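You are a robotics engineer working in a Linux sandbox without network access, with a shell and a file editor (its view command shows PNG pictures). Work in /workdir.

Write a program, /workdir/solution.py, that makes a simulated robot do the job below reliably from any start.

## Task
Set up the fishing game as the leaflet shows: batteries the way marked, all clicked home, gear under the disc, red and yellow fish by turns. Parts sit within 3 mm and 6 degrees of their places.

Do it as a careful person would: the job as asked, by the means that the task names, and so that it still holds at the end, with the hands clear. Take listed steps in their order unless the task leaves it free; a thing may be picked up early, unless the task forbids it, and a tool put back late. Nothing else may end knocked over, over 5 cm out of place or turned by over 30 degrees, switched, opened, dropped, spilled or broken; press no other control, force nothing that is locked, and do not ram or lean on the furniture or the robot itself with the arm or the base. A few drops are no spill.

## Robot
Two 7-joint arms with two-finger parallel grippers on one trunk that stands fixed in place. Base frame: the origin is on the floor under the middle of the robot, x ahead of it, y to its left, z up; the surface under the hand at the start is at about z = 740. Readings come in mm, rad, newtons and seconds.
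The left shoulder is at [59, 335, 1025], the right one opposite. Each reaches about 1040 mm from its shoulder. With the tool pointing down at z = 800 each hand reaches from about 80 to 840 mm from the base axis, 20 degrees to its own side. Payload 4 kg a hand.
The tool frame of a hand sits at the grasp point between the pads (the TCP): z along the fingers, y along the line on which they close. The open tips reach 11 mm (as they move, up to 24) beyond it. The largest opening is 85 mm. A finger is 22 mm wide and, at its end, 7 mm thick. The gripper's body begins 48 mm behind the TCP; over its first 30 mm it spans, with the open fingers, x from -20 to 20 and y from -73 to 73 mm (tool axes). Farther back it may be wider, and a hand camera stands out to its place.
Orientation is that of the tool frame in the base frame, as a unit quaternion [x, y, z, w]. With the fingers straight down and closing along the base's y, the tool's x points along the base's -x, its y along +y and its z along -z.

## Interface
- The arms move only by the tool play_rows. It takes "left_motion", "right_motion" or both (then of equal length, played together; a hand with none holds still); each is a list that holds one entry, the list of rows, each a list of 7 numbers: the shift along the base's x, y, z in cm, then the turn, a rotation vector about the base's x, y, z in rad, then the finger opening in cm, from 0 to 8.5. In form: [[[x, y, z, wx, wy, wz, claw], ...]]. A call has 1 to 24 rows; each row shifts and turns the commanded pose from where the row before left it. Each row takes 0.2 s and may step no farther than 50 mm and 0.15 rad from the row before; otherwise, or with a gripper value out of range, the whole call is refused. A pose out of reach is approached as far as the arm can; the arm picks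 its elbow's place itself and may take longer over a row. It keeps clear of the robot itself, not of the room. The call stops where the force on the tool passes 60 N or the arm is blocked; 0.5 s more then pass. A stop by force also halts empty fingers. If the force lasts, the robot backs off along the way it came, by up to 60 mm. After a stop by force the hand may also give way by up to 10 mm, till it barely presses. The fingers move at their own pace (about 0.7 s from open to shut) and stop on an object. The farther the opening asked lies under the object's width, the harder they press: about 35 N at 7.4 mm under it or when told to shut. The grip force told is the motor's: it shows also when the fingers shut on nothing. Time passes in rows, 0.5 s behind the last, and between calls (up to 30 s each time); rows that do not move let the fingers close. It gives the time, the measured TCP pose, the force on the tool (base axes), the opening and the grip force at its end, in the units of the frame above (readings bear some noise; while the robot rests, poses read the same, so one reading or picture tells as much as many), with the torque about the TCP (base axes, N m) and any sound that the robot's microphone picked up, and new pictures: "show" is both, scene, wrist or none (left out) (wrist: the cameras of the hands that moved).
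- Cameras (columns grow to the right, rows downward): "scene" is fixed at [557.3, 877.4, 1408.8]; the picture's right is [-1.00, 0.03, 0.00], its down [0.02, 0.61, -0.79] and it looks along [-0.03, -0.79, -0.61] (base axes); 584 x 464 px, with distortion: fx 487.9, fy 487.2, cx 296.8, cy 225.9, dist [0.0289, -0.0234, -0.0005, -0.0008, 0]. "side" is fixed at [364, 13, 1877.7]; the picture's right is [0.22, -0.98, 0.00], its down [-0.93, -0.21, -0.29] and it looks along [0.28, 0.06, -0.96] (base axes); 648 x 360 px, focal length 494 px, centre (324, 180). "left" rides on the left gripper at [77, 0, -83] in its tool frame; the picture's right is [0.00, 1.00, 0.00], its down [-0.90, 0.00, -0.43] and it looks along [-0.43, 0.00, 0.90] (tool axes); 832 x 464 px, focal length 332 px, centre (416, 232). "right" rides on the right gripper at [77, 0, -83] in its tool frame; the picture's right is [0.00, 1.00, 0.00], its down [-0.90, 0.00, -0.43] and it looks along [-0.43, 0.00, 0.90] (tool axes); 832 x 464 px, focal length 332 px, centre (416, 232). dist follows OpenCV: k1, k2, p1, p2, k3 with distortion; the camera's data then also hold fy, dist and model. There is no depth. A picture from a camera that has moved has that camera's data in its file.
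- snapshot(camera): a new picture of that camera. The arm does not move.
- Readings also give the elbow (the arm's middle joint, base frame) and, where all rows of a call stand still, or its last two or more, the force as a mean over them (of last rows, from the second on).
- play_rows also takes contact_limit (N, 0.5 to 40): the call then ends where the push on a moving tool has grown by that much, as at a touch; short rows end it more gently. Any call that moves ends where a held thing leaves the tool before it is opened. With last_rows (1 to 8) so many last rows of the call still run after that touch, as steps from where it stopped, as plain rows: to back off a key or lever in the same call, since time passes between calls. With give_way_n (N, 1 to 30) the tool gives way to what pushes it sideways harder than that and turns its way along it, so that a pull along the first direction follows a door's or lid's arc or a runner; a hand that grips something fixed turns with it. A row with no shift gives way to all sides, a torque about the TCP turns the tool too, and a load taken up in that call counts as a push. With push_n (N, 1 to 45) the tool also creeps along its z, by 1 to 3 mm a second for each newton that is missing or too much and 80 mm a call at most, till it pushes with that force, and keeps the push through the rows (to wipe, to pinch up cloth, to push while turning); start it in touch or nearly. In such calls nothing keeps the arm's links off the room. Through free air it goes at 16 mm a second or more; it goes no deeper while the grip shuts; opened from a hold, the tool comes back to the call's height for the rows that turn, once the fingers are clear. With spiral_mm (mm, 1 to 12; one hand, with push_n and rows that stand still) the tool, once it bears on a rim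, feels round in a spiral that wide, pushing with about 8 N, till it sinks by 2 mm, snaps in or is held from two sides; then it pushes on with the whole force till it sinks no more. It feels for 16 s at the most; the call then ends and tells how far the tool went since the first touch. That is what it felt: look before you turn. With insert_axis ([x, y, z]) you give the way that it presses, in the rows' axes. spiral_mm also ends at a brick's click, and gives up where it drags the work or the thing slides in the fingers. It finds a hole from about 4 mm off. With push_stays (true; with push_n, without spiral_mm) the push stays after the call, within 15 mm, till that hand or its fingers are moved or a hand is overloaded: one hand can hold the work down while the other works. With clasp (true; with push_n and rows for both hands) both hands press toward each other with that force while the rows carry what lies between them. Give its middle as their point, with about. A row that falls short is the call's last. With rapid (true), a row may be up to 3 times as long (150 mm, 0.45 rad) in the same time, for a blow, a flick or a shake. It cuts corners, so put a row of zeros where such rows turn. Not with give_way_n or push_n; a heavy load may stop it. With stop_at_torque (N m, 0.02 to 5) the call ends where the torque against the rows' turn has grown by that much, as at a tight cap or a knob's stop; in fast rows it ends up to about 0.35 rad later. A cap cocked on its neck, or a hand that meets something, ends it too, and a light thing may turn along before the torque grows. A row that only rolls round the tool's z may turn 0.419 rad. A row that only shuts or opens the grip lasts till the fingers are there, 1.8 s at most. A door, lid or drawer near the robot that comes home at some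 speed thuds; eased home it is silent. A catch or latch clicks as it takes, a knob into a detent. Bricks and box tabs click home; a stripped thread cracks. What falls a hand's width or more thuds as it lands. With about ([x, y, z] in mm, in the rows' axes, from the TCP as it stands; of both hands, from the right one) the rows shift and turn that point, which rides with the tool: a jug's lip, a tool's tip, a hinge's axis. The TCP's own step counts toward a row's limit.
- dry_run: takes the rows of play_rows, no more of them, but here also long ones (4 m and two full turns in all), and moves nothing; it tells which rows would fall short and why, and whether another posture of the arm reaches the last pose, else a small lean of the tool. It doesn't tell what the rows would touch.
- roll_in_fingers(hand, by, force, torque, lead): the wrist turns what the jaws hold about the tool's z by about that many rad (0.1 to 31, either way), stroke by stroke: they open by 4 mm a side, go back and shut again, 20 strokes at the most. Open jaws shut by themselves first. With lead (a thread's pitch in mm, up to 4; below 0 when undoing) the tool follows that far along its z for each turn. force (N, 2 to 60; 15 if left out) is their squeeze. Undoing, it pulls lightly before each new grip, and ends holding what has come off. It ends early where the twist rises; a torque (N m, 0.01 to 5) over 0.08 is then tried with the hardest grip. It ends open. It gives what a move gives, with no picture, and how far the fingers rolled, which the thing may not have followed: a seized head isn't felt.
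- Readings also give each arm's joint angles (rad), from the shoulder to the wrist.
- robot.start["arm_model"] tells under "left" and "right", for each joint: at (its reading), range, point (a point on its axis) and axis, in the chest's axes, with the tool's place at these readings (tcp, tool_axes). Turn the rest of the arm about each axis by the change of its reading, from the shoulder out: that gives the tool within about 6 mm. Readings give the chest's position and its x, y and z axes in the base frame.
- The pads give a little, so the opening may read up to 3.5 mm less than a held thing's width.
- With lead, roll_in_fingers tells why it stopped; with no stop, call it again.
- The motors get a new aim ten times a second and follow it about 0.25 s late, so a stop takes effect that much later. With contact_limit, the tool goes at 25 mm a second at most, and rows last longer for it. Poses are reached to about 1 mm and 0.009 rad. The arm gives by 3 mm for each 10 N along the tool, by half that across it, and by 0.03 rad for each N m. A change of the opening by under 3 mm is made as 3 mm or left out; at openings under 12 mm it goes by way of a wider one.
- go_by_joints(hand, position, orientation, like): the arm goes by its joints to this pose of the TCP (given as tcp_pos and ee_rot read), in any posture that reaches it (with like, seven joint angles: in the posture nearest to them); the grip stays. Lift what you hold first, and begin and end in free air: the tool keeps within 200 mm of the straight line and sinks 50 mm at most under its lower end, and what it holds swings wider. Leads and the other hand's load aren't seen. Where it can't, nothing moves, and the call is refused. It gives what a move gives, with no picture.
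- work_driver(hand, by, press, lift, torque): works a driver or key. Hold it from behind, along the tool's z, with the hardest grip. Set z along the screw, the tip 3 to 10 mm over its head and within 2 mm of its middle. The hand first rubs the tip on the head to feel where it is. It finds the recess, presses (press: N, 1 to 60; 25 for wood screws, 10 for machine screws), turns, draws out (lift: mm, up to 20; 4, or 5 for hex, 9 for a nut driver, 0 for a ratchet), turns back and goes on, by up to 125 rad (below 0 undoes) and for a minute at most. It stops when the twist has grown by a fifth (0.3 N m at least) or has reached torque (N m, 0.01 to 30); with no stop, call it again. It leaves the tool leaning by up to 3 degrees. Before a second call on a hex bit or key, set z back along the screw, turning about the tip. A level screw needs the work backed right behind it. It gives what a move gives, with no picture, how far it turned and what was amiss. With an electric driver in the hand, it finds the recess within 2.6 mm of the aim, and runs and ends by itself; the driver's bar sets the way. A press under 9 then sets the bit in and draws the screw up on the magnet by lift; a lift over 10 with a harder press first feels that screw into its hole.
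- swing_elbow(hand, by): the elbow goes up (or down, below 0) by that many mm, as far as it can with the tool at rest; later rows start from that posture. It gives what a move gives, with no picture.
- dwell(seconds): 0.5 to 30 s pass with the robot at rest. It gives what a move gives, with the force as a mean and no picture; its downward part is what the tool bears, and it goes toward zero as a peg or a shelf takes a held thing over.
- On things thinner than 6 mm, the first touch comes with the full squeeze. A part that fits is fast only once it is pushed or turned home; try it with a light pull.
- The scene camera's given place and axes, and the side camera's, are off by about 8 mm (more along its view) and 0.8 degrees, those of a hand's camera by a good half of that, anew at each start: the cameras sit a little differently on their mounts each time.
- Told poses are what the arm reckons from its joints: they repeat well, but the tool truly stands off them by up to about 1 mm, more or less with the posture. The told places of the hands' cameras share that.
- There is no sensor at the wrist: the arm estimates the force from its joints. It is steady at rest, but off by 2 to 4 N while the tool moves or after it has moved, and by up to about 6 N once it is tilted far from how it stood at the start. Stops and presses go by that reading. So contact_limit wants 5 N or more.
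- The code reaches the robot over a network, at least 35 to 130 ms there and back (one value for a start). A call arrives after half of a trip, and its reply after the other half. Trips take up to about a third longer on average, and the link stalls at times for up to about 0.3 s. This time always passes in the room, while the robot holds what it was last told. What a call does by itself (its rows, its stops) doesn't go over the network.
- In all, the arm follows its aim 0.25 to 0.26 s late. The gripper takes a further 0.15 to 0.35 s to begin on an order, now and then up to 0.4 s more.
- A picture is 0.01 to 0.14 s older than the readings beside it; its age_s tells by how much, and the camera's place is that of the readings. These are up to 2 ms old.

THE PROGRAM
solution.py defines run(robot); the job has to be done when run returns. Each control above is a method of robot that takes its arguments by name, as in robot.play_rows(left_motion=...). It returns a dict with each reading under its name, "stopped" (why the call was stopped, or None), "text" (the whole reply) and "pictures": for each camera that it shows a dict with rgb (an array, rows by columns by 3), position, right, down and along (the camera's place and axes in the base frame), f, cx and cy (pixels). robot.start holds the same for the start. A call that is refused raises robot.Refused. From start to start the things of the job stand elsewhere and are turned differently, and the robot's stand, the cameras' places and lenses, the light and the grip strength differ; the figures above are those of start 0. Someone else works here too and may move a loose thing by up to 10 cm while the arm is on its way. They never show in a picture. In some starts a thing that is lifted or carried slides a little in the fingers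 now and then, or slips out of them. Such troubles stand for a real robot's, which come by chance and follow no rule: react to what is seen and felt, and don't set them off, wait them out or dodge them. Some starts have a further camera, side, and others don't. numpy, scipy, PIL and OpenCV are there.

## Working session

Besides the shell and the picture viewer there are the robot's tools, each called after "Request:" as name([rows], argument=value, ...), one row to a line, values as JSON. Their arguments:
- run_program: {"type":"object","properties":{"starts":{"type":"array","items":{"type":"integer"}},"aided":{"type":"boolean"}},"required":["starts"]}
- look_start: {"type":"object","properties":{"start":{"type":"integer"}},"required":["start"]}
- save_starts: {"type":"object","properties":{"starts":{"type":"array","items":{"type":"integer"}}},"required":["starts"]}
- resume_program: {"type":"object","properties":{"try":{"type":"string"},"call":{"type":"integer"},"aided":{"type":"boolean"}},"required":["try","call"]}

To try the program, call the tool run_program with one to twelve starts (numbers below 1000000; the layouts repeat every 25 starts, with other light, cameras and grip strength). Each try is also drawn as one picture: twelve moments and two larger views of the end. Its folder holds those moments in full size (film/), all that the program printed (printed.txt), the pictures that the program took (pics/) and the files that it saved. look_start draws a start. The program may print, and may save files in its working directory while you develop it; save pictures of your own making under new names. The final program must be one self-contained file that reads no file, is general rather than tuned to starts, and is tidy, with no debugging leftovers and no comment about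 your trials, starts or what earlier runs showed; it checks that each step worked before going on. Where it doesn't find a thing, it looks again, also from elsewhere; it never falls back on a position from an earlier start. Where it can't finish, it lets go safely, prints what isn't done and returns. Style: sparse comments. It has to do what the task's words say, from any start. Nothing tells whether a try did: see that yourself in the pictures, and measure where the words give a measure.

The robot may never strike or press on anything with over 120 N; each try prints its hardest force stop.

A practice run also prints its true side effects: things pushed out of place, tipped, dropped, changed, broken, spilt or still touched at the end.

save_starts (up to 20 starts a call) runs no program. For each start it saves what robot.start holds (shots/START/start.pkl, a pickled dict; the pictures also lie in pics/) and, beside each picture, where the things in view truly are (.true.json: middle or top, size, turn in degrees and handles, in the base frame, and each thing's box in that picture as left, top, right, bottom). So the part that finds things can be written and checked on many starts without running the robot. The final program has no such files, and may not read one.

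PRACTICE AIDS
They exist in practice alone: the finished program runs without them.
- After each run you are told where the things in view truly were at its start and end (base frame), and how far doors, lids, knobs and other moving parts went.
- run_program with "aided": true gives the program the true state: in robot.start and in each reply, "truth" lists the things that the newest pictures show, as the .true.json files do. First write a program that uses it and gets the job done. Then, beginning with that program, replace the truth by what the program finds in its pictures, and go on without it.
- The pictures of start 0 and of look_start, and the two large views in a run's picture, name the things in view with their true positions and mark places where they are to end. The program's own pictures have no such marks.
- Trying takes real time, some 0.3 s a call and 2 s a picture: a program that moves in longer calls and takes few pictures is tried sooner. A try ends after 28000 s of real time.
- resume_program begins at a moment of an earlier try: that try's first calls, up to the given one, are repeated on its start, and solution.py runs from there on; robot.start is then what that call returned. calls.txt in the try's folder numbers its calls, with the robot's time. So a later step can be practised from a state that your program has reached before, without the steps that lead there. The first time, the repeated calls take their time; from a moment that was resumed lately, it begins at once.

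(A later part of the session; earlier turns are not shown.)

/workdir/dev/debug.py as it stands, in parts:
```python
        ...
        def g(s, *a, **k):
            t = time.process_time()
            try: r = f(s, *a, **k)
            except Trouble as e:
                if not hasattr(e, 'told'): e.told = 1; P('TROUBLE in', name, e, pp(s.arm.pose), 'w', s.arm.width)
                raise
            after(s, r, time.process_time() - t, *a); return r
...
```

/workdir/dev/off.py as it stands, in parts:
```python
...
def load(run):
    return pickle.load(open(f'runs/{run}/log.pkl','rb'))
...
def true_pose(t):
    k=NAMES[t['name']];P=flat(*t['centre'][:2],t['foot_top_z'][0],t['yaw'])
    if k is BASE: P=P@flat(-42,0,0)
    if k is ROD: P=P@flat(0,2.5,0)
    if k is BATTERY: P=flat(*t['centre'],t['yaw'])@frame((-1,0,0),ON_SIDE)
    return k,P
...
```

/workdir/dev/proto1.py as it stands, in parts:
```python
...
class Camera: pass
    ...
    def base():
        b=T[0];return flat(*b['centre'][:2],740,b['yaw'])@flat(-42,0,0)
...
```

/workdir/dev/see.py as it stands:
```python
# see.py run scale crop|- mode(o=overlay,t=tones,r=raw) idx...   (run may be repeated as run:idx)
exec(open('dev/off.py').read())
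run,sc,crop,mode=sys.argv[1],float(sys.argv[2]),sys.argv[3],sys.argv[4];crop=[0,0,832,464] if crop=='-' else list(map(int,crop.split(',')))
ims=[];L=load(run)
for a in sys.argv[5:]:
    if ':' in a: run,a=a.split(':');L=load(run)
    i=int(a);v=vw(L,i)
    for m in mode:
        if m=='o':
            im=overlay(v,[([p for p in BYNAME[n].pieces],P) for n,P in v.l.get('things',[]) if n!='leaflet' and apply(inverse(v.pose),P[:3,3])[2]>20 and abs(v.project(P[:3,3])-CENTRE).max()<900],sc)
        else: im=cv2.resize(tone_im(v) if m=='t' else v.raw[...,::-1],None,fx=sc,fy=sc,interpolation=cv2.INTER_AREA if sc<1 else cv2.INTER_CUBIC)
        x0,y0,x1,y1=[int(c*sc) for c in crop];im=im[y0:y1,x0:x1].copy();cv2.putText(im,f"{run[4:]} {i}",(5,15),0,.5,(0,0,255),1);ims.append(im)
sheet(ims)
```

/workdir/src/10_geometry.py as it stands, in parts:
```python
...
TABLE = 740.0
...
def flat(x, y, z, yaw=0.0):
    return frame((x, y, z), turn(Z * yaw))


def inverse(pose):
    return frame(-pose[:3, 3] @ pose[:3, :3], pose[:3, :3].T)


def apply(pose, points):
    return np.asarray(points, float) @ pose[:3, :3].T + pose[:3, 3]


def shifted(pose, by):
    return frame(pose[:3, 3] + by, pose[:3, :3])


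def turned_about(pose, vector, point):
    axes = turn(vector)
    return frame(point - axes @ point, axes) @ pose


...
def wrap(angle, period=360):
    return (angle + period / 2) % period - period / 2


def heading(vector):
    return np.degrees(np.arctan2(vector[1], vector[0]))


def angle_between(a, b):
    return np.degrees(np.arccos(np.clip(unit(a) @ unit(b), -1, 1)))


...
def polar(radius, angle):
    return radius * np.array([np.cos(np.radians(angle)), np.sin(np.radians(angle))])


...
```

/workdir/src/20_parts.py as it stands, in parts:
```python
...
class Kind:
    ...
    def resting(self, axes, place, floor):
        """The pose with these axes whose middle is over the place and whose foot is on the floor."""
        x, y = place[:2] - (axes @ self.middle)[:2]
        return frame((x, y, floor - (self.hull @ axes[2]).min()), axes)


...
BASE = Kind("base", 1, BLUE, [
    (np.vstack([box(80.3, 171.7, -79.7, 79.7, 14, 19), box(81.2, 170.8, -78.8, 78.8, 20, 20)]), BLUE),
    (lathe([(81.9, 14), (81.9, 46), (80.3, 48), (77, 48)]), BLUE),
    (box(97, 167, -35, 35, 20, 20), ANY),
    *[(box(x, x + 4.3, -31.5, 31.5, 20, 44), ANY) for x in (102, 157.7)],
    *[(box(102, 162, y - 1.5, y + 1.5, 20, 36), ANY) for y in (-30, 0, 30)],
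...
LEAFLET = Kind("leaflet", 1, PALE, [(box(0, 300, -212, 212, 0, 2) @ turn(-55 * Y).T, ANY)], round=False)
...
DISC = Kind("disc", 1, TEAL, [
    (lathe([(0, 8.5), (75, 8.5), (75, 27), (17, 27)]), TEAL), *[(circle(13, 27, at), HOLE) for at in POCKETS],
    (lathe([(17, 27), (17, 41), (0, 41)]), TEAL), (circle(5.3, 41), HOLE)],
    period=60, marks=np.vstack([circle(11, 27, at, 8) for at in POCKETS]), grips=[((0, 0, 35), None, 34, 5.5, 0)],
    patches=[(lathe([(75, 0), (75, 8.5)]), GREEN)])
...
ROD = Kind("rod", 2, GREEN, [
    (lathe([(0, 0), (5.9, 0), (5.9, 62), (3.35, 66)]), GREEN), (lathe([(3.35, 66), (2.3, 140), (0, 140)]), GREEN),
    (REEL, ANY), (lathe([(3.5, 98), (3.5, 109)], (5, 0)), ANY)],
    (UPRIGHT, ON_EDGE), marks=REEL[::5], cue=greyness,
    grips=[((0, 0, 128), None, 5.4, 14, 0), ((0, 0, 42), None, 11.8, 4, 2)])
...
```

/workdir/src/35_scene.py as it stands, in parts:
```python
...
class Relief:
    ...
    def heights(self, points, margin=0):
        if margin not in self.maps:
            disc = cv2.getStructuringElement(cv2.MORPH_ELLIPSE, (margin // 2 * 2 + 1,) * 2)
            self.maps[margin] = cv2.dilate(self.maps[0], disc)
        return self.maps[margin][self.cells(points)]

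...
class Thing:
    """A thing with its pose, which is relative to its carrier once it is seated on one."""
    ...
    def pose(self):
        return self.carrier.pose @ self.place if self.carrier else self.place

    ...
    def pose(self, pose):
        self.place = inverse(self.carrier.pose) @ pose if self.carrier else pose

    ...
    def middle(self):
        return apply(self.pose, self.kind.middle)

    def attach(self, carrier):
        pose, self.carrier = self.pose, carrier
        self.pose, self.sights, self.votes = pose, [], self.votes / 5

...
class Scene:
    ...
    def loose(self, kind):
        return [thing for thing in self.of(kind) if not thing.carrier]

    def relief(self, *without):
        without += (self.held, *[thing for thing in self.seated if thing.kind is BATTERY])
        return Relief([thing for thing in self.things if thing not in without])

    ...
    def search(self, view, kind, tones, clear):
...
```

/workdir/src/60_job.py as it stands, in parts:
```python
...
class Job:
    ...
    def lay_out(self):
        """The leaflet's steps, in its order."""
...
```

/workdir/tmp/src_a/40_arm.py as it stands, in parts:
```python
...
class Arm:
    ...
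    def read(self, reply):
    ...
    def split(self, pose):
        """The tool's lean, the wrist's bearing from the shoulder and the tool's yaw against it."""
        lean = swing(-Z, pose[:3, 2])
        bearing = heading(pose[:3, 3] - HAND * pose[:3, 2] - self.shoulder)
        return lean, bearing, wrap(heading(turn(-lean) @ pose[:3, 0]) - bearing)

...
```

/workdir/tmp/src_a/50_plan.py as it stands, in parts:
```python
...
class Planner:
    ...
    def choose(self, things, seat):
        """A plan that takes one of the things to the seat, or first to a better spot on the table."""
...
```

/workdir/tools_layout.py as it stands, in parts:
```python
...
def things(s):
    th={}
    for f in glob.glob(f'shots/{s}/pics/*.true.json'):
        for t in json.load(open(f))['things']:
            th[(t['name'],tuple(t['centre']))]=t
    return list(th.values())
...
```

View /workdir/tmp/a.png

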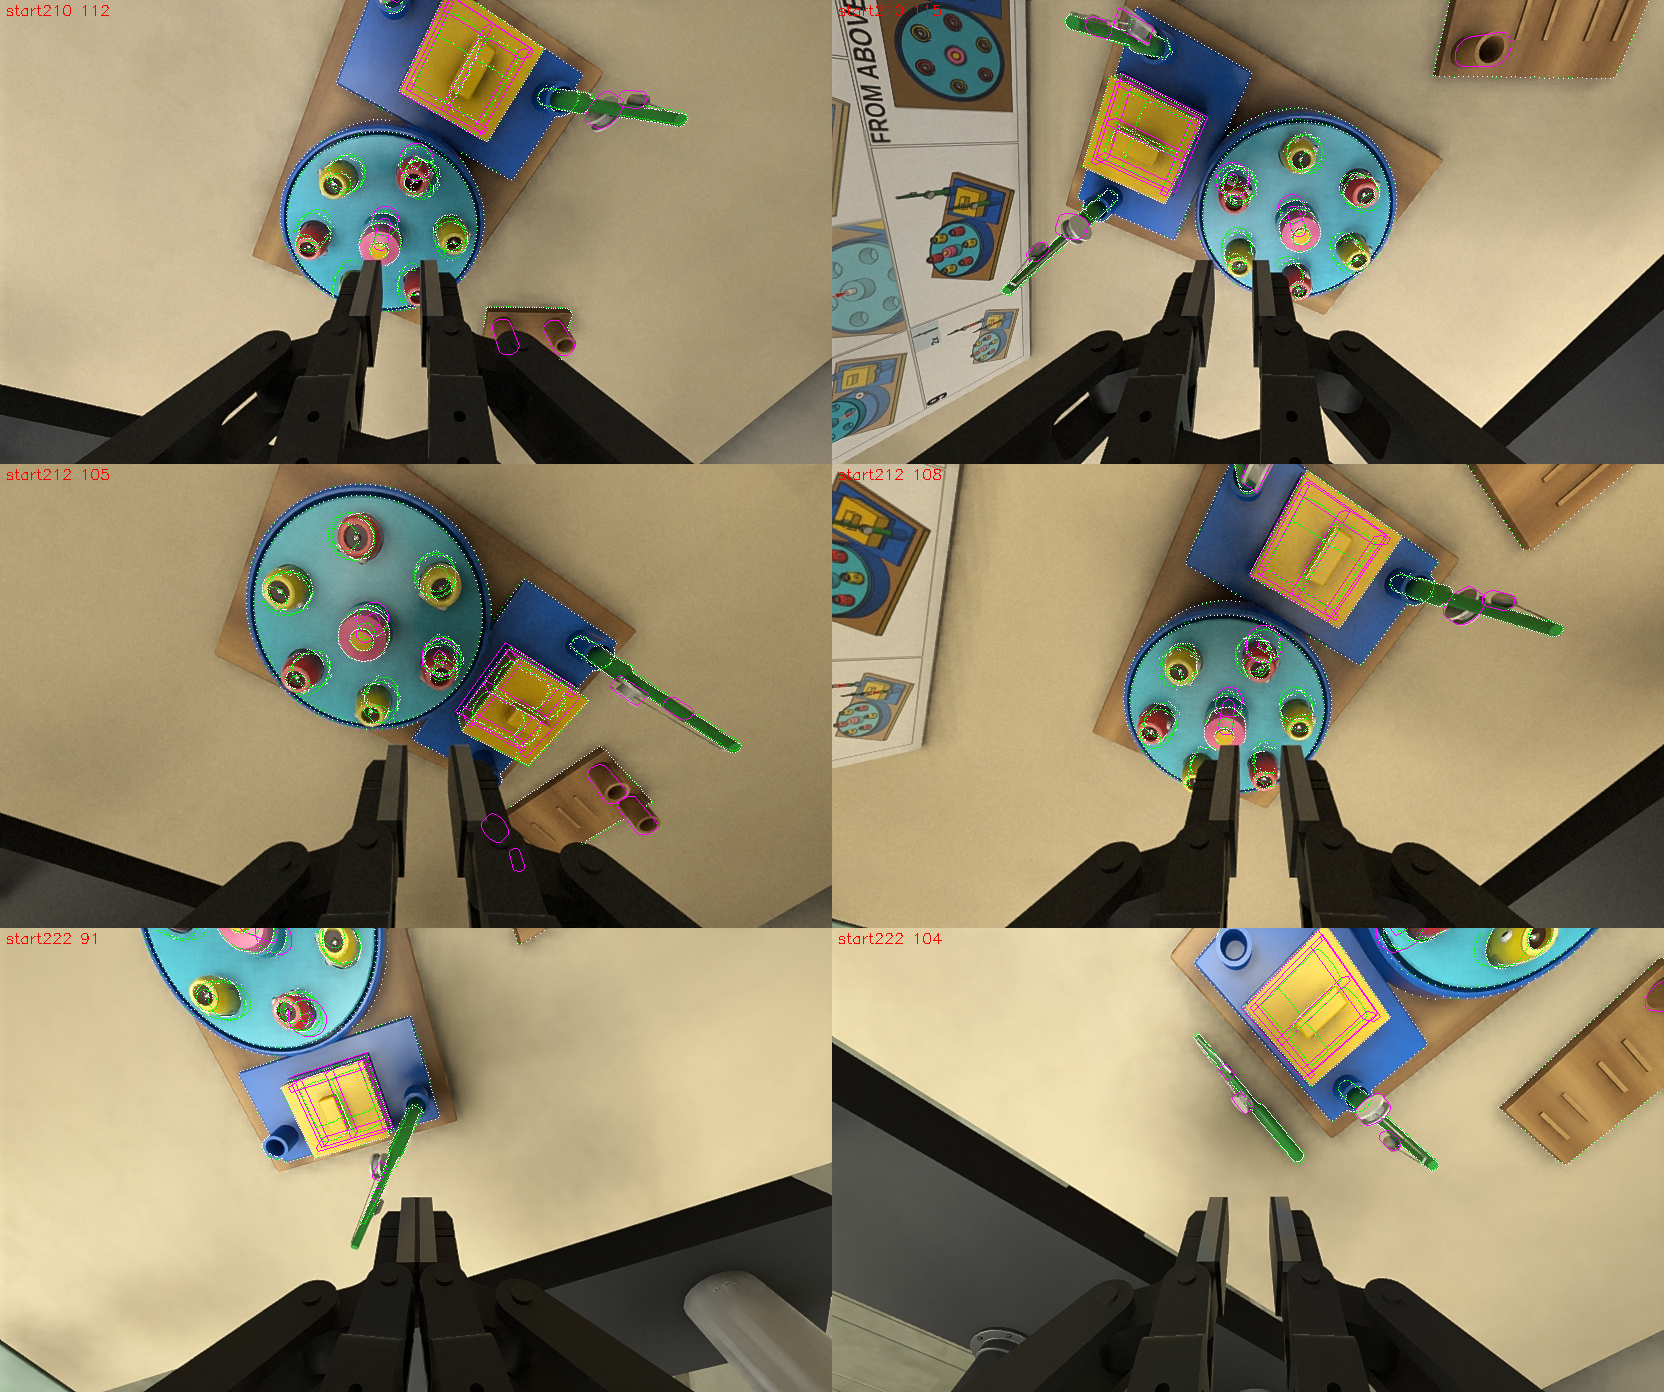

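```bash
cd /workdir && cat > dev/disc.py <<'E'
exec(open('dev/off.py').read())
for run in sorted(g[5:] for a in sys.argv[1:] for g in glob.glob(f'runs/{a}')):
    L=load(run);o=[];last=None
    for i,l in enumerate(L):
        T={t['name']:t for t in l['truth'] or []}
        if 'pond disc' in T and 'fishing game base' in T and T['pond disc']['centre'][2]>770:
            d,b=T['pond disc'],T['fishing game base'];th=dict(l.get('things',[]))
            e=round(float(wrap(heading(th['disc'][:,0])-heading(th['base'][:,0]),60)),1) if 'disc' in th and 'base' in th else None
            k=(int(wrap(d['yaw']-b['yaw'],60)),int(d['centre'][2]))
            if k!=last: o.append(f"p{i}:{k}e{e}")
            last=k
    print(run,*o, [x.split()[1] for x in open(f'runs/{run}/out.txt') if 'DONE' in x][4:7])
E
python dev/disc.py '013*' '014*'
```

```text
013_start107 p43:(0, 852)e0.1 p44:(0, 840)e0.1 p45:(0, 783)e0.1 p68:(2, 783)e1.8 p92:(1, 783)e1.2 ['p45', 'p51', 'p62']
014_start200 []
014_start201 p48:(0, 851)e-0.3 p49:(0, 839)e0.1 p50:(0, 783)e0.1 p74:(1, 783)e1.3 p86:(2, 783)e1.6 ['p50', 'p56', 'p62']
014_start203 p44:(-1, 852)e-0.9 p45:(0, 839)e0.0 p46:(0, 783)e0.1 p65:(2, 783)e1.5 p90:(3, 783)e2.5 ['p46', 'p52', 'p58']
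014_start210 p43:(0, 928)e-0.1 p44:(0, 839)e-0.1 p45:(1, 783)e0.7 p58:(2, 783)e1.7 p64:(1, 783)e1.0 p79:(0, 783)e-0.2 p91:(1, 783)e-0.2 p138:(3, 783)e-5.4 ['p45', 'p52', 'p58']
014_start212 p43:(0, 853)e0.1 p44:(0, 840)e0.1 p45:(0, 783)e0.4 p59:(1, 783)e0.7 p65:(0, 783)e-0.1 p72:(1, 783)e1.3 p92:(2, 783)e1.5 ['p45', 'p53', 'p59']
014_start213 p50:(0, 852)e0.0 p51:(0, 840)e0.0 p52:(0, 783)e0.2 p77:(1, 783)e0.7 p83:(0, 783)e0.3 ['p52', 'p59', 'p65']
014_start214 p44:(0, 850)e0.0 p45:(0, 839)e0.1 p46:(1, 783)e1.3 p71:(2, 783)e1.7 p77:(1, 783)e3.5 p89:(2, 783)e1.5 ['p46', 'p53', 'p59']
014_start222 p41:(0, 872)e-0.2 p42:(0, 839)e-0.2 p43:(-1, 783)e-0.3 p56:(0, 783)e0.3 p74:(1, 783)e1.3 p80:(2, 783)e1.4 ['p43', 'p50', 'p56']
```

```bash
cd /workdir && cat tools_layout.py | head -20; ls dev runs | tr '\n' ' '; python - <<'E'
exec(open('dev/off.py').read())
import os
R={}
for run in sorted(os.listdir('runs')):
    try: L=load(run)
    except Exception: continue
    s=int(run.split('start')[1])%25
    for l in L:
        if isinstance(l,dict) and 'things' in l and 'leaflet' in dict(l['things']):
            P=dict(l['things'])['leaflet'];R[s]=(*P[:2,3].round().tolist(),round(heading(P[:,0])))
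print(sorted(R.items()));pickle.dump(R,open('tmp/leaflets.pkl','wb'))
import tools_layout
print([ (t['name']) for t in tools_layout.things(0)], tools_layout.things(0)[0])
E
```

```text
import json,glob,numpy as np,cv2
def things(s):
    th={}
    for f in glob.glob(f'shots/{s}/pics/*.true.json'):
        for t in json.load(open(f))['things']:
            th[(t['name'],tuple(t['centre']))]=t
    return list(th.values())
if __name__=='__main__':
    col={'fishing game base':(255,0,0),'drive gear':(0,0,0),'pond disc':(200,200,0),'red toy fish':(0,0,255),'yellow toy fish':(0,200,230),'toy fishing rod':(0,160,0),'round battery':(60,60,60),'battery cover':(0,160,255),'hub cap':(200,0,255),'parts holder':(30,80,130)}
    ims=[];rng={}
    for s in range(25):
        im=np.full((260,380,3),255,np.uint8)
        P=lambda x,y:(int(190-y*0.3),int(310-x*0.3))
        T=things(s)
        if len(T)!=16: print(s,len(T),[t['name'] for t in T])
        for t in T:
            c=t['centre'];a=np.radians(t['yaw']);u=np.array([np.cos(a),np.sin(a)]);v=np.array([-u[1],u[0]])
            rng.setdefault(t['name'],[]).append(c+t['size'])
            pts=[P(*(c[:2]+u*i*t['size'][0]/2+v*j*t['size'][1]/2)) for i,j in((1,1),(1,-1),(-1,-1),(-1,1))]
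            cv2.polylines(im,[np.array(pts)],True,col.get(t['name'],(128,128,128)),1 if t['size'][0]>60 else 2)
dev: acc.py ba2.py ba_base.py cal.py colors.py debug.py disc.py ed.py inhand.py lib0.py lib1.py off.py ortho.py parts.py proto1.py section.py see.py sheet.py sum.py tones.py track.py vis0.py  runs: 003_start0 004_start4 005_start4 006_start4 007_start0 007_start10 007_start13 007_start20 007_start23 007_start7 008_start8 009_start17 009_start8 010_start11 010_start2 010_start4 010_start5 010_start6 010_start9 011_start107 011_start112 011_start114 011_start115 011_start116 011_start118 012_start107 012_start112 012_start114 012_start119 012_start121 012_start124 013_start107 014_start200 014_start201 014_start203 014_start210 014_start212 014_start213 014_start214 014_start222 [(0, (881.0, 67.0, 3)), (1, (863.0, -107.0, 0)), (2, (866.0, -101.0, 0)), (3, (839.0, -80.0, 1)), (4, (863.0, -59.0, 1)), (5, (818.0, 7.0, 0)), (6, (833.0, 28.0, -1)), (7, (869.0, 103.0, -1)), (8, (863.0, -65.0, -2)), (9, (872.0, 52.0, -1)), (10, (842.0, -23.0, 5)), (11, (866.0, -50.0, 0)), (12, (866.0, 25.0, 0)), (13, (869.0, -119.0, 1)), (14, (821.0, -26.0, -2)), (15, (869.0, -23.0, -2)), (16, (872.0, -71.0, 0)), (17, (809.0, -122.0, -2)), (18, (869.0, 28.0, 1)), (19, (854.0, -98.0, 2)), (21, (800.0, -221.0, 11)), (22, (854.0, -17.0, -2)), (24, (848.0, -137.0, 0))]
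['fishing game base', 'drive gear', 'pond disc', 'red toy fish', 'yellow toy fish', 'red toy fish', 'yellow toy fish', 'red toy fish', 'yellow toy fish', 'toy fishing rod', 'toy fishing rod', 'round battery', 'round battery', 'battery cover', 'hub cap', 'parts holder'] {'name': 'fishing game base', 'centre': [660.0, 32.0, 776.0], 'size': [280.0, 190.0, 73.0], 'yaw': -1.0, 'tilt': 0, 'foot_top_z': [740.0, 813.0], 'box': [135, 188, 333, 385]}
```

```bash
cd /workdir && cat > dev/plan.py <<'E'
# planner over true layouts (seed<25) or re-scattered ones (seed>=25)
exec(open('dev/off.py').read())
import tools_layout
LF=pickle.load(open('tmp/leaflets.pkl','rb'))
class Rb: start=pickle.load(open('shots/0/start.pkl','rb'))
def world(seed):
    s=seed%25;job=Job(Rb);sc=job.scene;rng=np.random.default_rng(seed)
    for a in job.arms: a.pose=a.aim=a.home
    for t in tools_layout.things(s):
        k,P=true_pose(t)
        if k is BASE: sc.base.pose=P;sc.things.append(sc.base)
        else: sc.things.append(Thing(k,P))
    x,y,yaw=LF.get(s,(865,sc.base.middle[1],0));sc.things.append(Thing(LEAFLET,flat(x,y,TABLE,yaw)))
    if seed>=25:
        for th in sc.things:
            if th.kind.grips and th.kind is not ROD:
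                r=sc.relief(th)
                for _ in range(30):
                    P=shifted(turned_about(th.pose,Z*rng.uniform(0,360),th.middle),np.r_[polar(rng.uniform(0,100),rng.uniform(0,360)),0])
                    P=th.kind.resting(P[:3,:3],P[:3,3],TABLE)
                    if r.heights(apply(P,th.kind.skin),12).max()==TABLE and 400<P[0,3]<900 and abs(P[1,3])<560: th.pose=P;break
    job.read_mark=lambda y: 180*int(rng.integers(2))
    job.lay_out();return job,rng
def pp(T): return f"{T[:3, 3].round()} y{wrap(heading(T[:3, 1]) - 90):.0f} t{angle_between(T[:3, 2], Z * np.sign(T[2, 2] + .3)):.0f}"
def fit_seat(job,seat,force=False):
    sc=job.scene;log=[]
    if not seat.carrier: seat.carrier,=[t for t in sc.seated if t.kind is DISC]
    for _ in range(0 if force else 4):
        plan=job.planner.choose(sc.loose(seat.kind),seat)
        if not plan.arm: log.append('INF '+pp(sc.loose(seat.kind)[0].pose));force=True;break
        th=plan.thing;log.append(f"{plan.cost:.1f}{plan.arm.name[0]} w{plan.width} {pp(th.pose@inverse(plan.hold))} > {pp(plan.goal@inverse(plan.hold))}")
        th.pose=plan.goal
        if plan.seat.carrier: break
    else: force=True
    if force: th=sc.loose(seat.kind)[0]
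    th.pose=seat.pose;th.attach(seat.carrier);sc.seated.append(th);return log,force
if __name__=='__main__' and 'plan.py' in sys.argv[0]:
    for seed in range(int(sys.argv[1]),int(sys.argv[2])):
        job,rng=world(seed);t=time.time();o=[]
        for seat in job.seats:
            log,bad=fit_seat(job,seat)
            if bad or len(log)>2: o.append(f"\n   {seat.kind.name} {log}")
            elif len(log)>1: o.append(f"{seat.kind.name}:{log[0].split()[0]},{log[1].split()[0]}")
        print(seed,f"{time.time()-t:.0f}s",*o,flush=True)
E
(python dev/plan.py 0 25 > tmp/p1.txt 2>&1 & python dev/plan.py 25 50 > tmp/p2.txt 2>&1; wait); cat tmp/p1.txt tmp/p2.txt
```

```text
0 17s battery:5.7r,1.4l 
   cover ['INF [ 803. -195.  740.] y108 t0']
1 5s
2 5s
3 5s
4 5s
5 7s
6 6s
7 8s
8 6s
9 6s
10 10s
11 7s
12 6s
13 12s gear:6.3r,1.8r
14 5s
15 7s
16 6s
17 5s
18 8s battery:11.2r,0.6r
19 8s
20 6s
21 7s
22 8s
23 5s
24 5s
25 10s battery:8.1r,1.4r cover:14.0l,1.5r
26 5s
27 4s
28 6s
29 5s
30 8s
31 5s
32 8s
33 5s
34 6s
35 9s
36 6s
37 5s
38 7s
39 5s
40 7s
41 6s
42 5s
43 6s
44 8s
45 6s
46 7s
47 7s
48 5s
49 5s
```

```bash
cd /workdir && python - <<'E'
import re,glob,numpy as np
D={}
for f in sorted(glob.glob('runs/01[34]*/out.txt')):
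    k=None;n=0
    for x in open(f):
        m=re.search(r'plan ([a-z ]+) [\di]',x)
        if m: k=m.group(1);n=0
        m=re.search(r'(p\d+) c\d+ +held ([\d.]+) \[(.*?)\]',x)
        if m:
            v=np.array(m.group(3).split(),float);D.setdefault((k,n>0),[]).append(np.r_[v,float(m.group(2))])
            if n and abs(v[0])>1.0: print(f[9:17],k,m.group(1),m.group(2),v,x.split('TRUE')[-1].strip())
            n+=1
np.set_printoptions(precision=2,suppress=True)
for k,v in sorted(D.items()): v=np.array(v);print(k,len(v),'med',np.median(v,0),'p90',np.percentile(abs(v[:,:6]),90,axis=0),'minshare',v[:,6].min())
E
grep -n -A26 'p104 .*held' runs/014_start210/out.txt | cut -c1-170 | head -20; grep -A8 'p77 .*held' runs/014_start222/out.txt | cut -c1-170
```

```text
start107 red fish p67 0.77 [-1.5 -0.   0.  -0.  -0.1 -0. ] d[-2.  -0.  -0.1] yaw 87.0 tilt 0
start107 rod p101 0.63 [-1.8 -0.2  0.1 -0.3 -0.7 -0.2] d[-3.1  0.7  0.2] yaw 85.0 tilt 0
start107 rod p102 0.69 [ 1.6 -0.1 -0.   0.3  0.5  0.2] d[-2.   0.5  0.2] yaw 91.0 tilt 1
start201 red fish p60 0.69 [-1.6  0.  -0.   0.   0.   0. ] d[ 2.  -0.4  0. ] yaw 2.0 tilt 0
start203 red fish p63 0.77 [-1.3 -0.1  0.  -0.  -0.1  0. ] d[-0.2  2.  -0.3] yaw 12.0 tilt 0
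start203 yellow fish p82 0.69 [-1.3 -0.1 -0.1 -0.   0.1 -0. ] d[-2.3  0.1  0.3] yaw 16.0 tilt 0
start210 red fish p63 0.71 [-1.8 -0.1 -0.  -0.  -0.   0. ] d[-0.8 -0.5 -0. ] yaw -56.0 tilt 1
start210 yellow fish p84 0.71 [-1.7  0.  -0.  -0.   0.1  0. ] d[-0.5 -1.   0.2] yaw -9.0 tilt 0
start210 rod p95 0.77 [-3.6 -0.   0.   0.2 -0.5  0.2] d[-2.9  0.7 -1.7] yaw -15.0 tilt 0
start210 rod p96 0.92 [ 1.3 -0.   0.   0.1 -0.7  0.1] d[-1.   1.1 -1.1] yaw -34.0 tilt 1
start210 rod p100 0.71 [-1.6 -0.  -0.   0.1 -0.   0.1] d[-2.   2.4 -2.2] yaw -42.0 tilt 2
start210 rod p105 0.86 [-4.9 -0.2 -0.   0.  -0.2  0. ] d[-3.9  2.8 -1. ] yaw -41.0 tilt 0
start210 rod p108 0.85 [-1.2 -0.1 -0.   0.1 -0.1  0. ] d[-5.7  1.2 -1.7] yaw -17.0 tilt 1
start210 rod p110 0.83 [-2.8 -0.1 -0.  -0.  -0.1 -0. ] d[-6.9  1.2 -1.7] yaw -18.0 tilt 2
start212 red fish p57 0.82 [ 1.3 -0.2 -0.   0.1  0.2  0. ] d[-0.3 -1.   0.5] yaw -92.0 tilt 0
start212 red fish p58 0.75 [-1.1  0.2  0.   0.1 -0.2 -0. ] d[ 0.3 -0.1  0.5] yaw -90.0 tilt 1
start212 red fish p70 0.68 [ 2.6 -0.1 -0.   0.   0.2 -0. ] d[-0.5  1.4  0.6] yaw -88.0 tilt 1
start213 yellow fish p87 0.7 [-1.7  0.   0.  -0.1 -0.  -0. ] d[-0.1  0.   0.7] yaw -20.0 tilt 1
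start213 rod p99 0.81 [-2.4 -0.3 -0.   0.1  0.1 -0. ] d[1.8 2.  0.3] yaw -32.0 tilt 0
start214 red fish p63 0.72 [-1.1 -0.1 -0.1 -0.   0.1  0. ] d[ 2.1 -0.2 -0.5] yaw -86.0 tilt 0
start222 battery p21 0.51 [2.9 0.2 0.1 0.  0.1 0.2] d[ 3.5 -0.7  2.6] yaw 173.0 tilt 0
start222 yellow fish p78 0.79 [ 1.9  0.2  0.   0.  -0.1  0. ] d[-0.1 -2.2  4.7] yaw 172.0 tilt 0
('battery', False) 19 med [-0.2   0.1   0.1   0.   -0.1   0.1   0.81] p90 [0.72 0.2  0.2  0.   0.2  0.4 ] minshare 0.59
('battery', True) 38 med [0.   0.   0.   0.   0.   0.   0.83] p90 [0.3  0.33 0.13 0.   0.1  0.33] minshare 0.51
('cover', False) 8 med [-0.25 -0.05  0.15  0.   -0.05  0.    0.76] p90 [0.63 0.13 0.23 0.   0.23 0.13] minshare 0.67
('cover', True) 16 med [ 0.05  0.    0.1   0.    0.   -0.1   0.78] p90 [0.45 0.1  0.1  0.   0.2  0.35] minshare 0.53
('disc', False) 8 med [ 0.05  0.    0.    0.    0.1  -0.1   1.  ] p90 [0.33 0.16 0.2  0.03 0.23 0.13] minshare 0.98
('disc', True) 16 med [0.   0.   0.   0.   0.   0.   0.98] p90 [0.  0.  0.1 0.  0.1 0. ] minshare 0.97
('gear', False) 8 med [-0.25  0.    0.    0.    0.    0.    0.6 ] p90 [0.53 0.03 0.   0.   0.   0.  ] minshare 0.51
('gear', True) 18 med [0.   0.   0.   0.   0.   0.   0.51] p90 [0.1  0.1  0.   0.   0.03 0.  ] minshare 0.39
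('hub cap', False) 8 med [-0.35  0.    0.05  0.    0.    0.    0.95] p90 [0.52 0.   0.1  0.   0.1  0.  ] minshare 0.7
('hub cap', True) 9 med [0.1  0.   0.   0.   0.   0.   0.92] p90 [0.42 0.1  0.1  0.   0.1  0.  ] minshare 0.74
('red fish', False) 25 med [-0.2   0.    0.    0.    0.    0.    0.83] p90 [0.78 0.16 0.1  0.1  0.16 0.  ] minshare 0.6
('red fish', True) 48 med [0.   0.   0.   0.   0.   0.   0.77] p90 [1.3  0.1  0.1  0.1  0.23 0.  ] minshare 0.54
('rod', False) 16 med [-0.1   0.1   0.    0.    0.1   0.    0.82] p90 [0.5  0.35 0.   0.25 0.15 0.1 ] minshare 0.71
('rod', True) 38 med [0.  0.  0.  0.  0.  0.  0.8] p90 [1.98 0.13 0.   0.2  0.5  0.2 ] minshare 0.63
('yellow fish', False) 24 med [0.1  0.   0.   0.   0.05 0.   0.82] p90 [0.61 0.17 0.1  0.1  0.2  0.  ] minshare 0.7
('yellow fish', True) 50 med [-0.1   0.    0.    0.   -0.1   0.    0.72] p90 [0.8 0.1 0.1 0.1 0.2 0. ] minshare 0.64
162:593s p104 c246    held 0.79 [-0.1  0.2 -0.   0.   0.1  0. ] [ 533.6 -260.6  749.9] yaw -136 tilt 0 TRUE d[ 2.3  1.3 -0.1] yaw -70.0 tilt 0
163-595s p104 c247  took w 5.3 pre 0.93
164-598s p105 c248    held 0.86 [-4.9 -0.2 -0.   0.  -0.2  0. ] [ 742.9 -180.3  832. ] yaw -38 tilt 0 TRUE d[-3.9  2.8 -1. ] yaw -41.0 tilt 0
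165-601s p106 c249    held 0.87 [ 0.9  0.1  0.  -0.  -0.1 -0. ] [ 747.9 -181.8  833.1] yaw 3 tilt 0 TRUE d[-3.2  0.3 -0.9] yaw -10.0 tilt 0
166-605s p107 c251    held 0.84 [ 0.  -0.   0.   0.1 -0.1  0. ] [ 746.2 -182.5  804.1] yaw -8 tilt 0 TRUE d[-3.6  1.3 -0.9] yaw -19.0 tilt 0
167-605s p107 c251   lined 0.0 [105.0, 0.8] [ 608.9 -102.   740. ] yaw -7 tilt 0 TRUE d[-0.4  0.2  0.5] yaw -7.0 tilt 0
168-610s p108 c254    held 0.85 [-1.2 -0.1 -0.   0.1 -0.1  0. ] [ 743.  -182.3  803.3] yaw -7 tilt 0 TRUE d[-5.7  1.2 -1.7] yaw -17.0 tilt 1
169-610s p108 c254   lined 0.1 [108.0, 0.84] [ 609.  -102.4  740. ] yaw -7 tilt 0 TRUE d[-0.3 -0.1  0.5] yaw -7.0 tilt 0
170-616s p109 c257    held 0.84 [-0.1 -0.   0.   0.  -0.   0. ] [ 745.9 -182.3  804.1] yaw -5 tilt 0 TRUE d[-5.1  1.5 -0.9] yaw -16.0 tilt 1
171-616s p109 c257   lined 0.1 [103.0, 0.82] [ 608.6 -102.1  740. ] yaw -7 tilt 0 TRUE d[-0.7  0.1  0.5] yaw -7.0 tilt 0
172-621s p110 c260    held 0.83 [-2.8 -0.1 -0.  -0.  -0.1 -0. ] [ 744.9 -182.9  803.3] yaw -6 tilt 0 TRUE d[-6.9  1.2 -1.7] yaw -18.0 tilt 2
173-621s p110 c260   lined 0.1 [104.0, 0.81] [ 608.9 -102.2  739.9] yaw -7 tilt 0 TRUE d[-0.4 -0.   0.4] yaw -7.0 tilt 0
174-632s p111 c265  put rod short -1.8 TRUE d[0.5 2.4 0. ] yaw -18.0 tilt 0
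175-632s p111 c265  in_place True (None, True, np.float64(0.7)) [ 746.5 -182.6  760. ] yaw -7 tilt 0
176-632s p111 c265 DONE rod cpu 4
177-650s p115 c270  in_place False (270, True, np.float64(7.1)) [ 662.1 -114.2  775. ] yaw -13 tilt 0
178-654s p116 c271  in_place True (180, True, np.float64(1.2)) [587.5 -52.5 774.9] yaw -6 tilt 0
179-654s p116 c271  in_place True (None, True, np.float64(0.4)) [ 577.  -145.4  774.9] yaw -6 tilt 0
180-654s p116 c271  in_place True (None, True, np.float64(0.1)) [641.1 -58.5 774.9] yaw -158 tilt 0
181-657s p117 c272  in_place True (180, True, np.float64(0.2)) [555.5 -96.4 775. ] yaw -6 tilt 0
464s p77 c180    held 0.78 [-0.3 -0.1  0.   0.  -0.   0. ] [468.  419.2 739.9] yaw 154 tilt 0 TRUE d[ 0.   0.2 -0.1] yaw 151.0 tilt 0
465s p77 c181  took w 23.9 pre 0.96
470s p78 c182    held 0.79 [ 1.9  0.2  0.   0.  -0.1  0. ] [671.  -30.1 839.7] yaw 174 tilt 0 TRUE d[-0.1 -2.2  4.7] yaw 172.0 tilt 0
474s p79 c184    held 0.72 [-0.3  0.   0.  -0.  -0.2 -0. ] [670.5 -28.4 803.7] yaw 175 tilt 0 TRUE d[ 0.5 -2.4  4.7] yaw 172.0 tilt 0
474s p79 c184   lined 0.2 [169.0, 0.85] [616.8 -24.  740.1] yaw 174 tilt 0 TRUE d[-0.9 -1.3  0.6] yaw 174.0 tilt 0
483s p80 c189  put yellow fish short 2.7 TRUE d[ 0.8 -1.6  0.1] yaw 173.0 tilt 0
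483s p80 c189  in_place True (None, True, np.float64(1.9)) [670.8 -28.6 775.1] yaw 175 tilt 0
483s p80 c189 DONE yellow fish cpu 3
483s p80 c189   plan yellow fish 0.6 (0.2s) left w 24 [675.9 299.7 782. ] yaw 81 tilt 0 -> seat [594.1  24.9 817.1] yaw 160 tilt 0 | thing [675.9 299.7 740. ] yaw 96 tilt
```

```bash
cd /workdir && python dev/see.py 013_start107 2 345,120,490,400 r 66 67 014_start222:77 78 20 21 014_start210:104 105 107 110 014_start212:69 70 && cp tmp/a.png tmp/b.png && python dev/see.py 013_start107 2 345,120,490,400 o 66 67 014_start222:77 78 014_start210:104 105 && python -c "
import cv2,numpy as np
cv2.imwrite('tmp/a.png',np.vstack([cv2.imread('tmp/b.png'),cv2.imread('tmp/a.png')]))"
```

```text
(no output)
```

View /workdir/tmp/a.png

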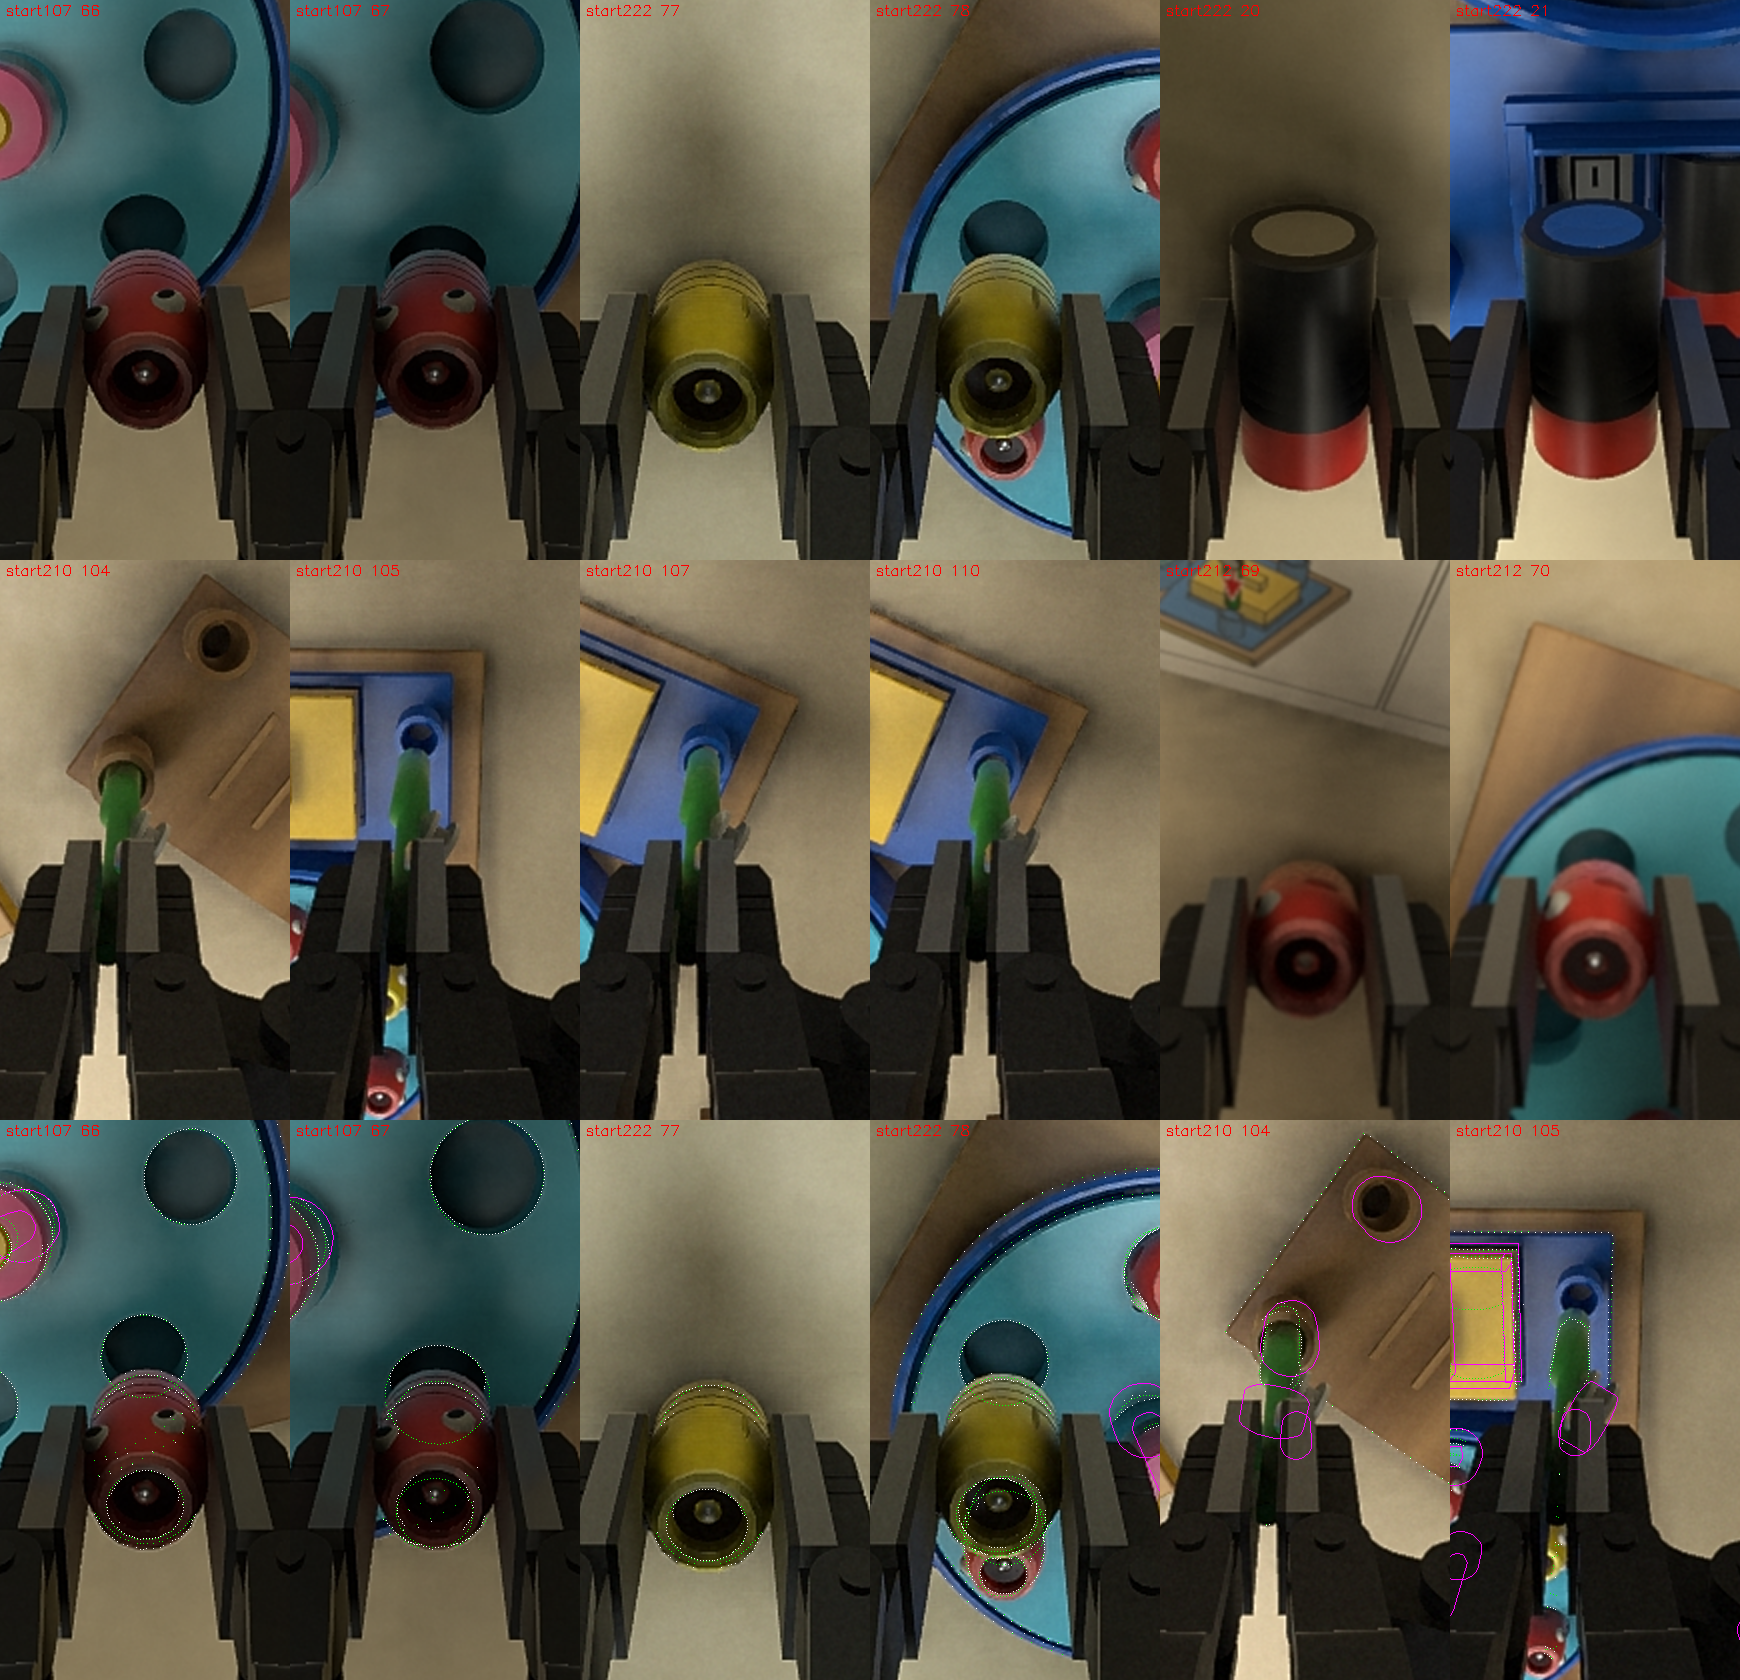

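```bash
cd /workdir && grep -B4 -A4 'did not close' runs/014_start201/out.txt | cut -c1-230; python dev/see.py 014_start201 0.7 - o 36 37 38 014_start200:37 38 39
```

```text
211s p35 c78  press True short -0.5 TRUE d[-0.7 -0.1 -0.5] yaw -176.0 tilt 0
211s p35 c78 DONE cover cpu 3
211s p35 c78   plan gear 6.1 (3.5s) right w 26.7 [ 776.3 -277.   767.9] yaw 179 tilt 10 -> TABLE [614.7 -29.6 767.9] yaw 180 tilt 10 | thing [ 778.1 -277.   740. ] yaw -31 tilt 0 TRUE d[-0.9  1.   0.5] yaw 59.0 tilt 0
220s p36 c79   plan gear 5.6 (3.6s) right w 26.7 [ 776.4 -278.3  767.9] yaw 178 tilt 10 -> TABLE [614.7 -29.6 767.9] yaw 180 tilt 10 | thing [ 778.2 -278.4  740. ] yaw -32 tilt 0 TRUE d[-0.8 -0.4  0.5] yaw 59.0 tilt 0
229s p37 c82 TROUBLE in take the fingers did not close on the gear [ 776.6 -278.6  767.6] yaw 179 tilt 10 w 18.1
233s p38 c83    scene -gear[ 778. -278.  745.] +gear[ 744. -236.  746.]t0
233s p38 c83   plan gear 1.8 (0.4s) right w 26.7 [ 744.1 -235.7  766.9] yaw 144 tilt 0 -> seat [439.5 -29.6 786.5] yaw -176 tilt 0 | thing [ 744.1 -235.7  740. ] yaw -36 tilt 0 TRUE d[-0.9  0.3  0.5] yaw 57.0 tilt 0
236s p39 c84   plan gear 1.4 (0.3s) right w 26.7 [ 743.9 -235.9  766.9] yaw 147 tilt 0 -> seat [439.5 -29.6 786.5] yaw -176 tilt 0 | thing [ 743.9 -235.9  740. ] yaw -33 tilt 0 TRUE d[-1.1  0.1  0.5] yaw 57.0 tilt 0
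244s p41 c88    held 0.62 [-0.2  0.   0.  -0.  -0.  -0. ] [ 743.9 -235.5  740. ] yaw -34 tilt 0 TRUE d[-1.1  0.5 -0.5] yaw 57.0 tilt 0
```

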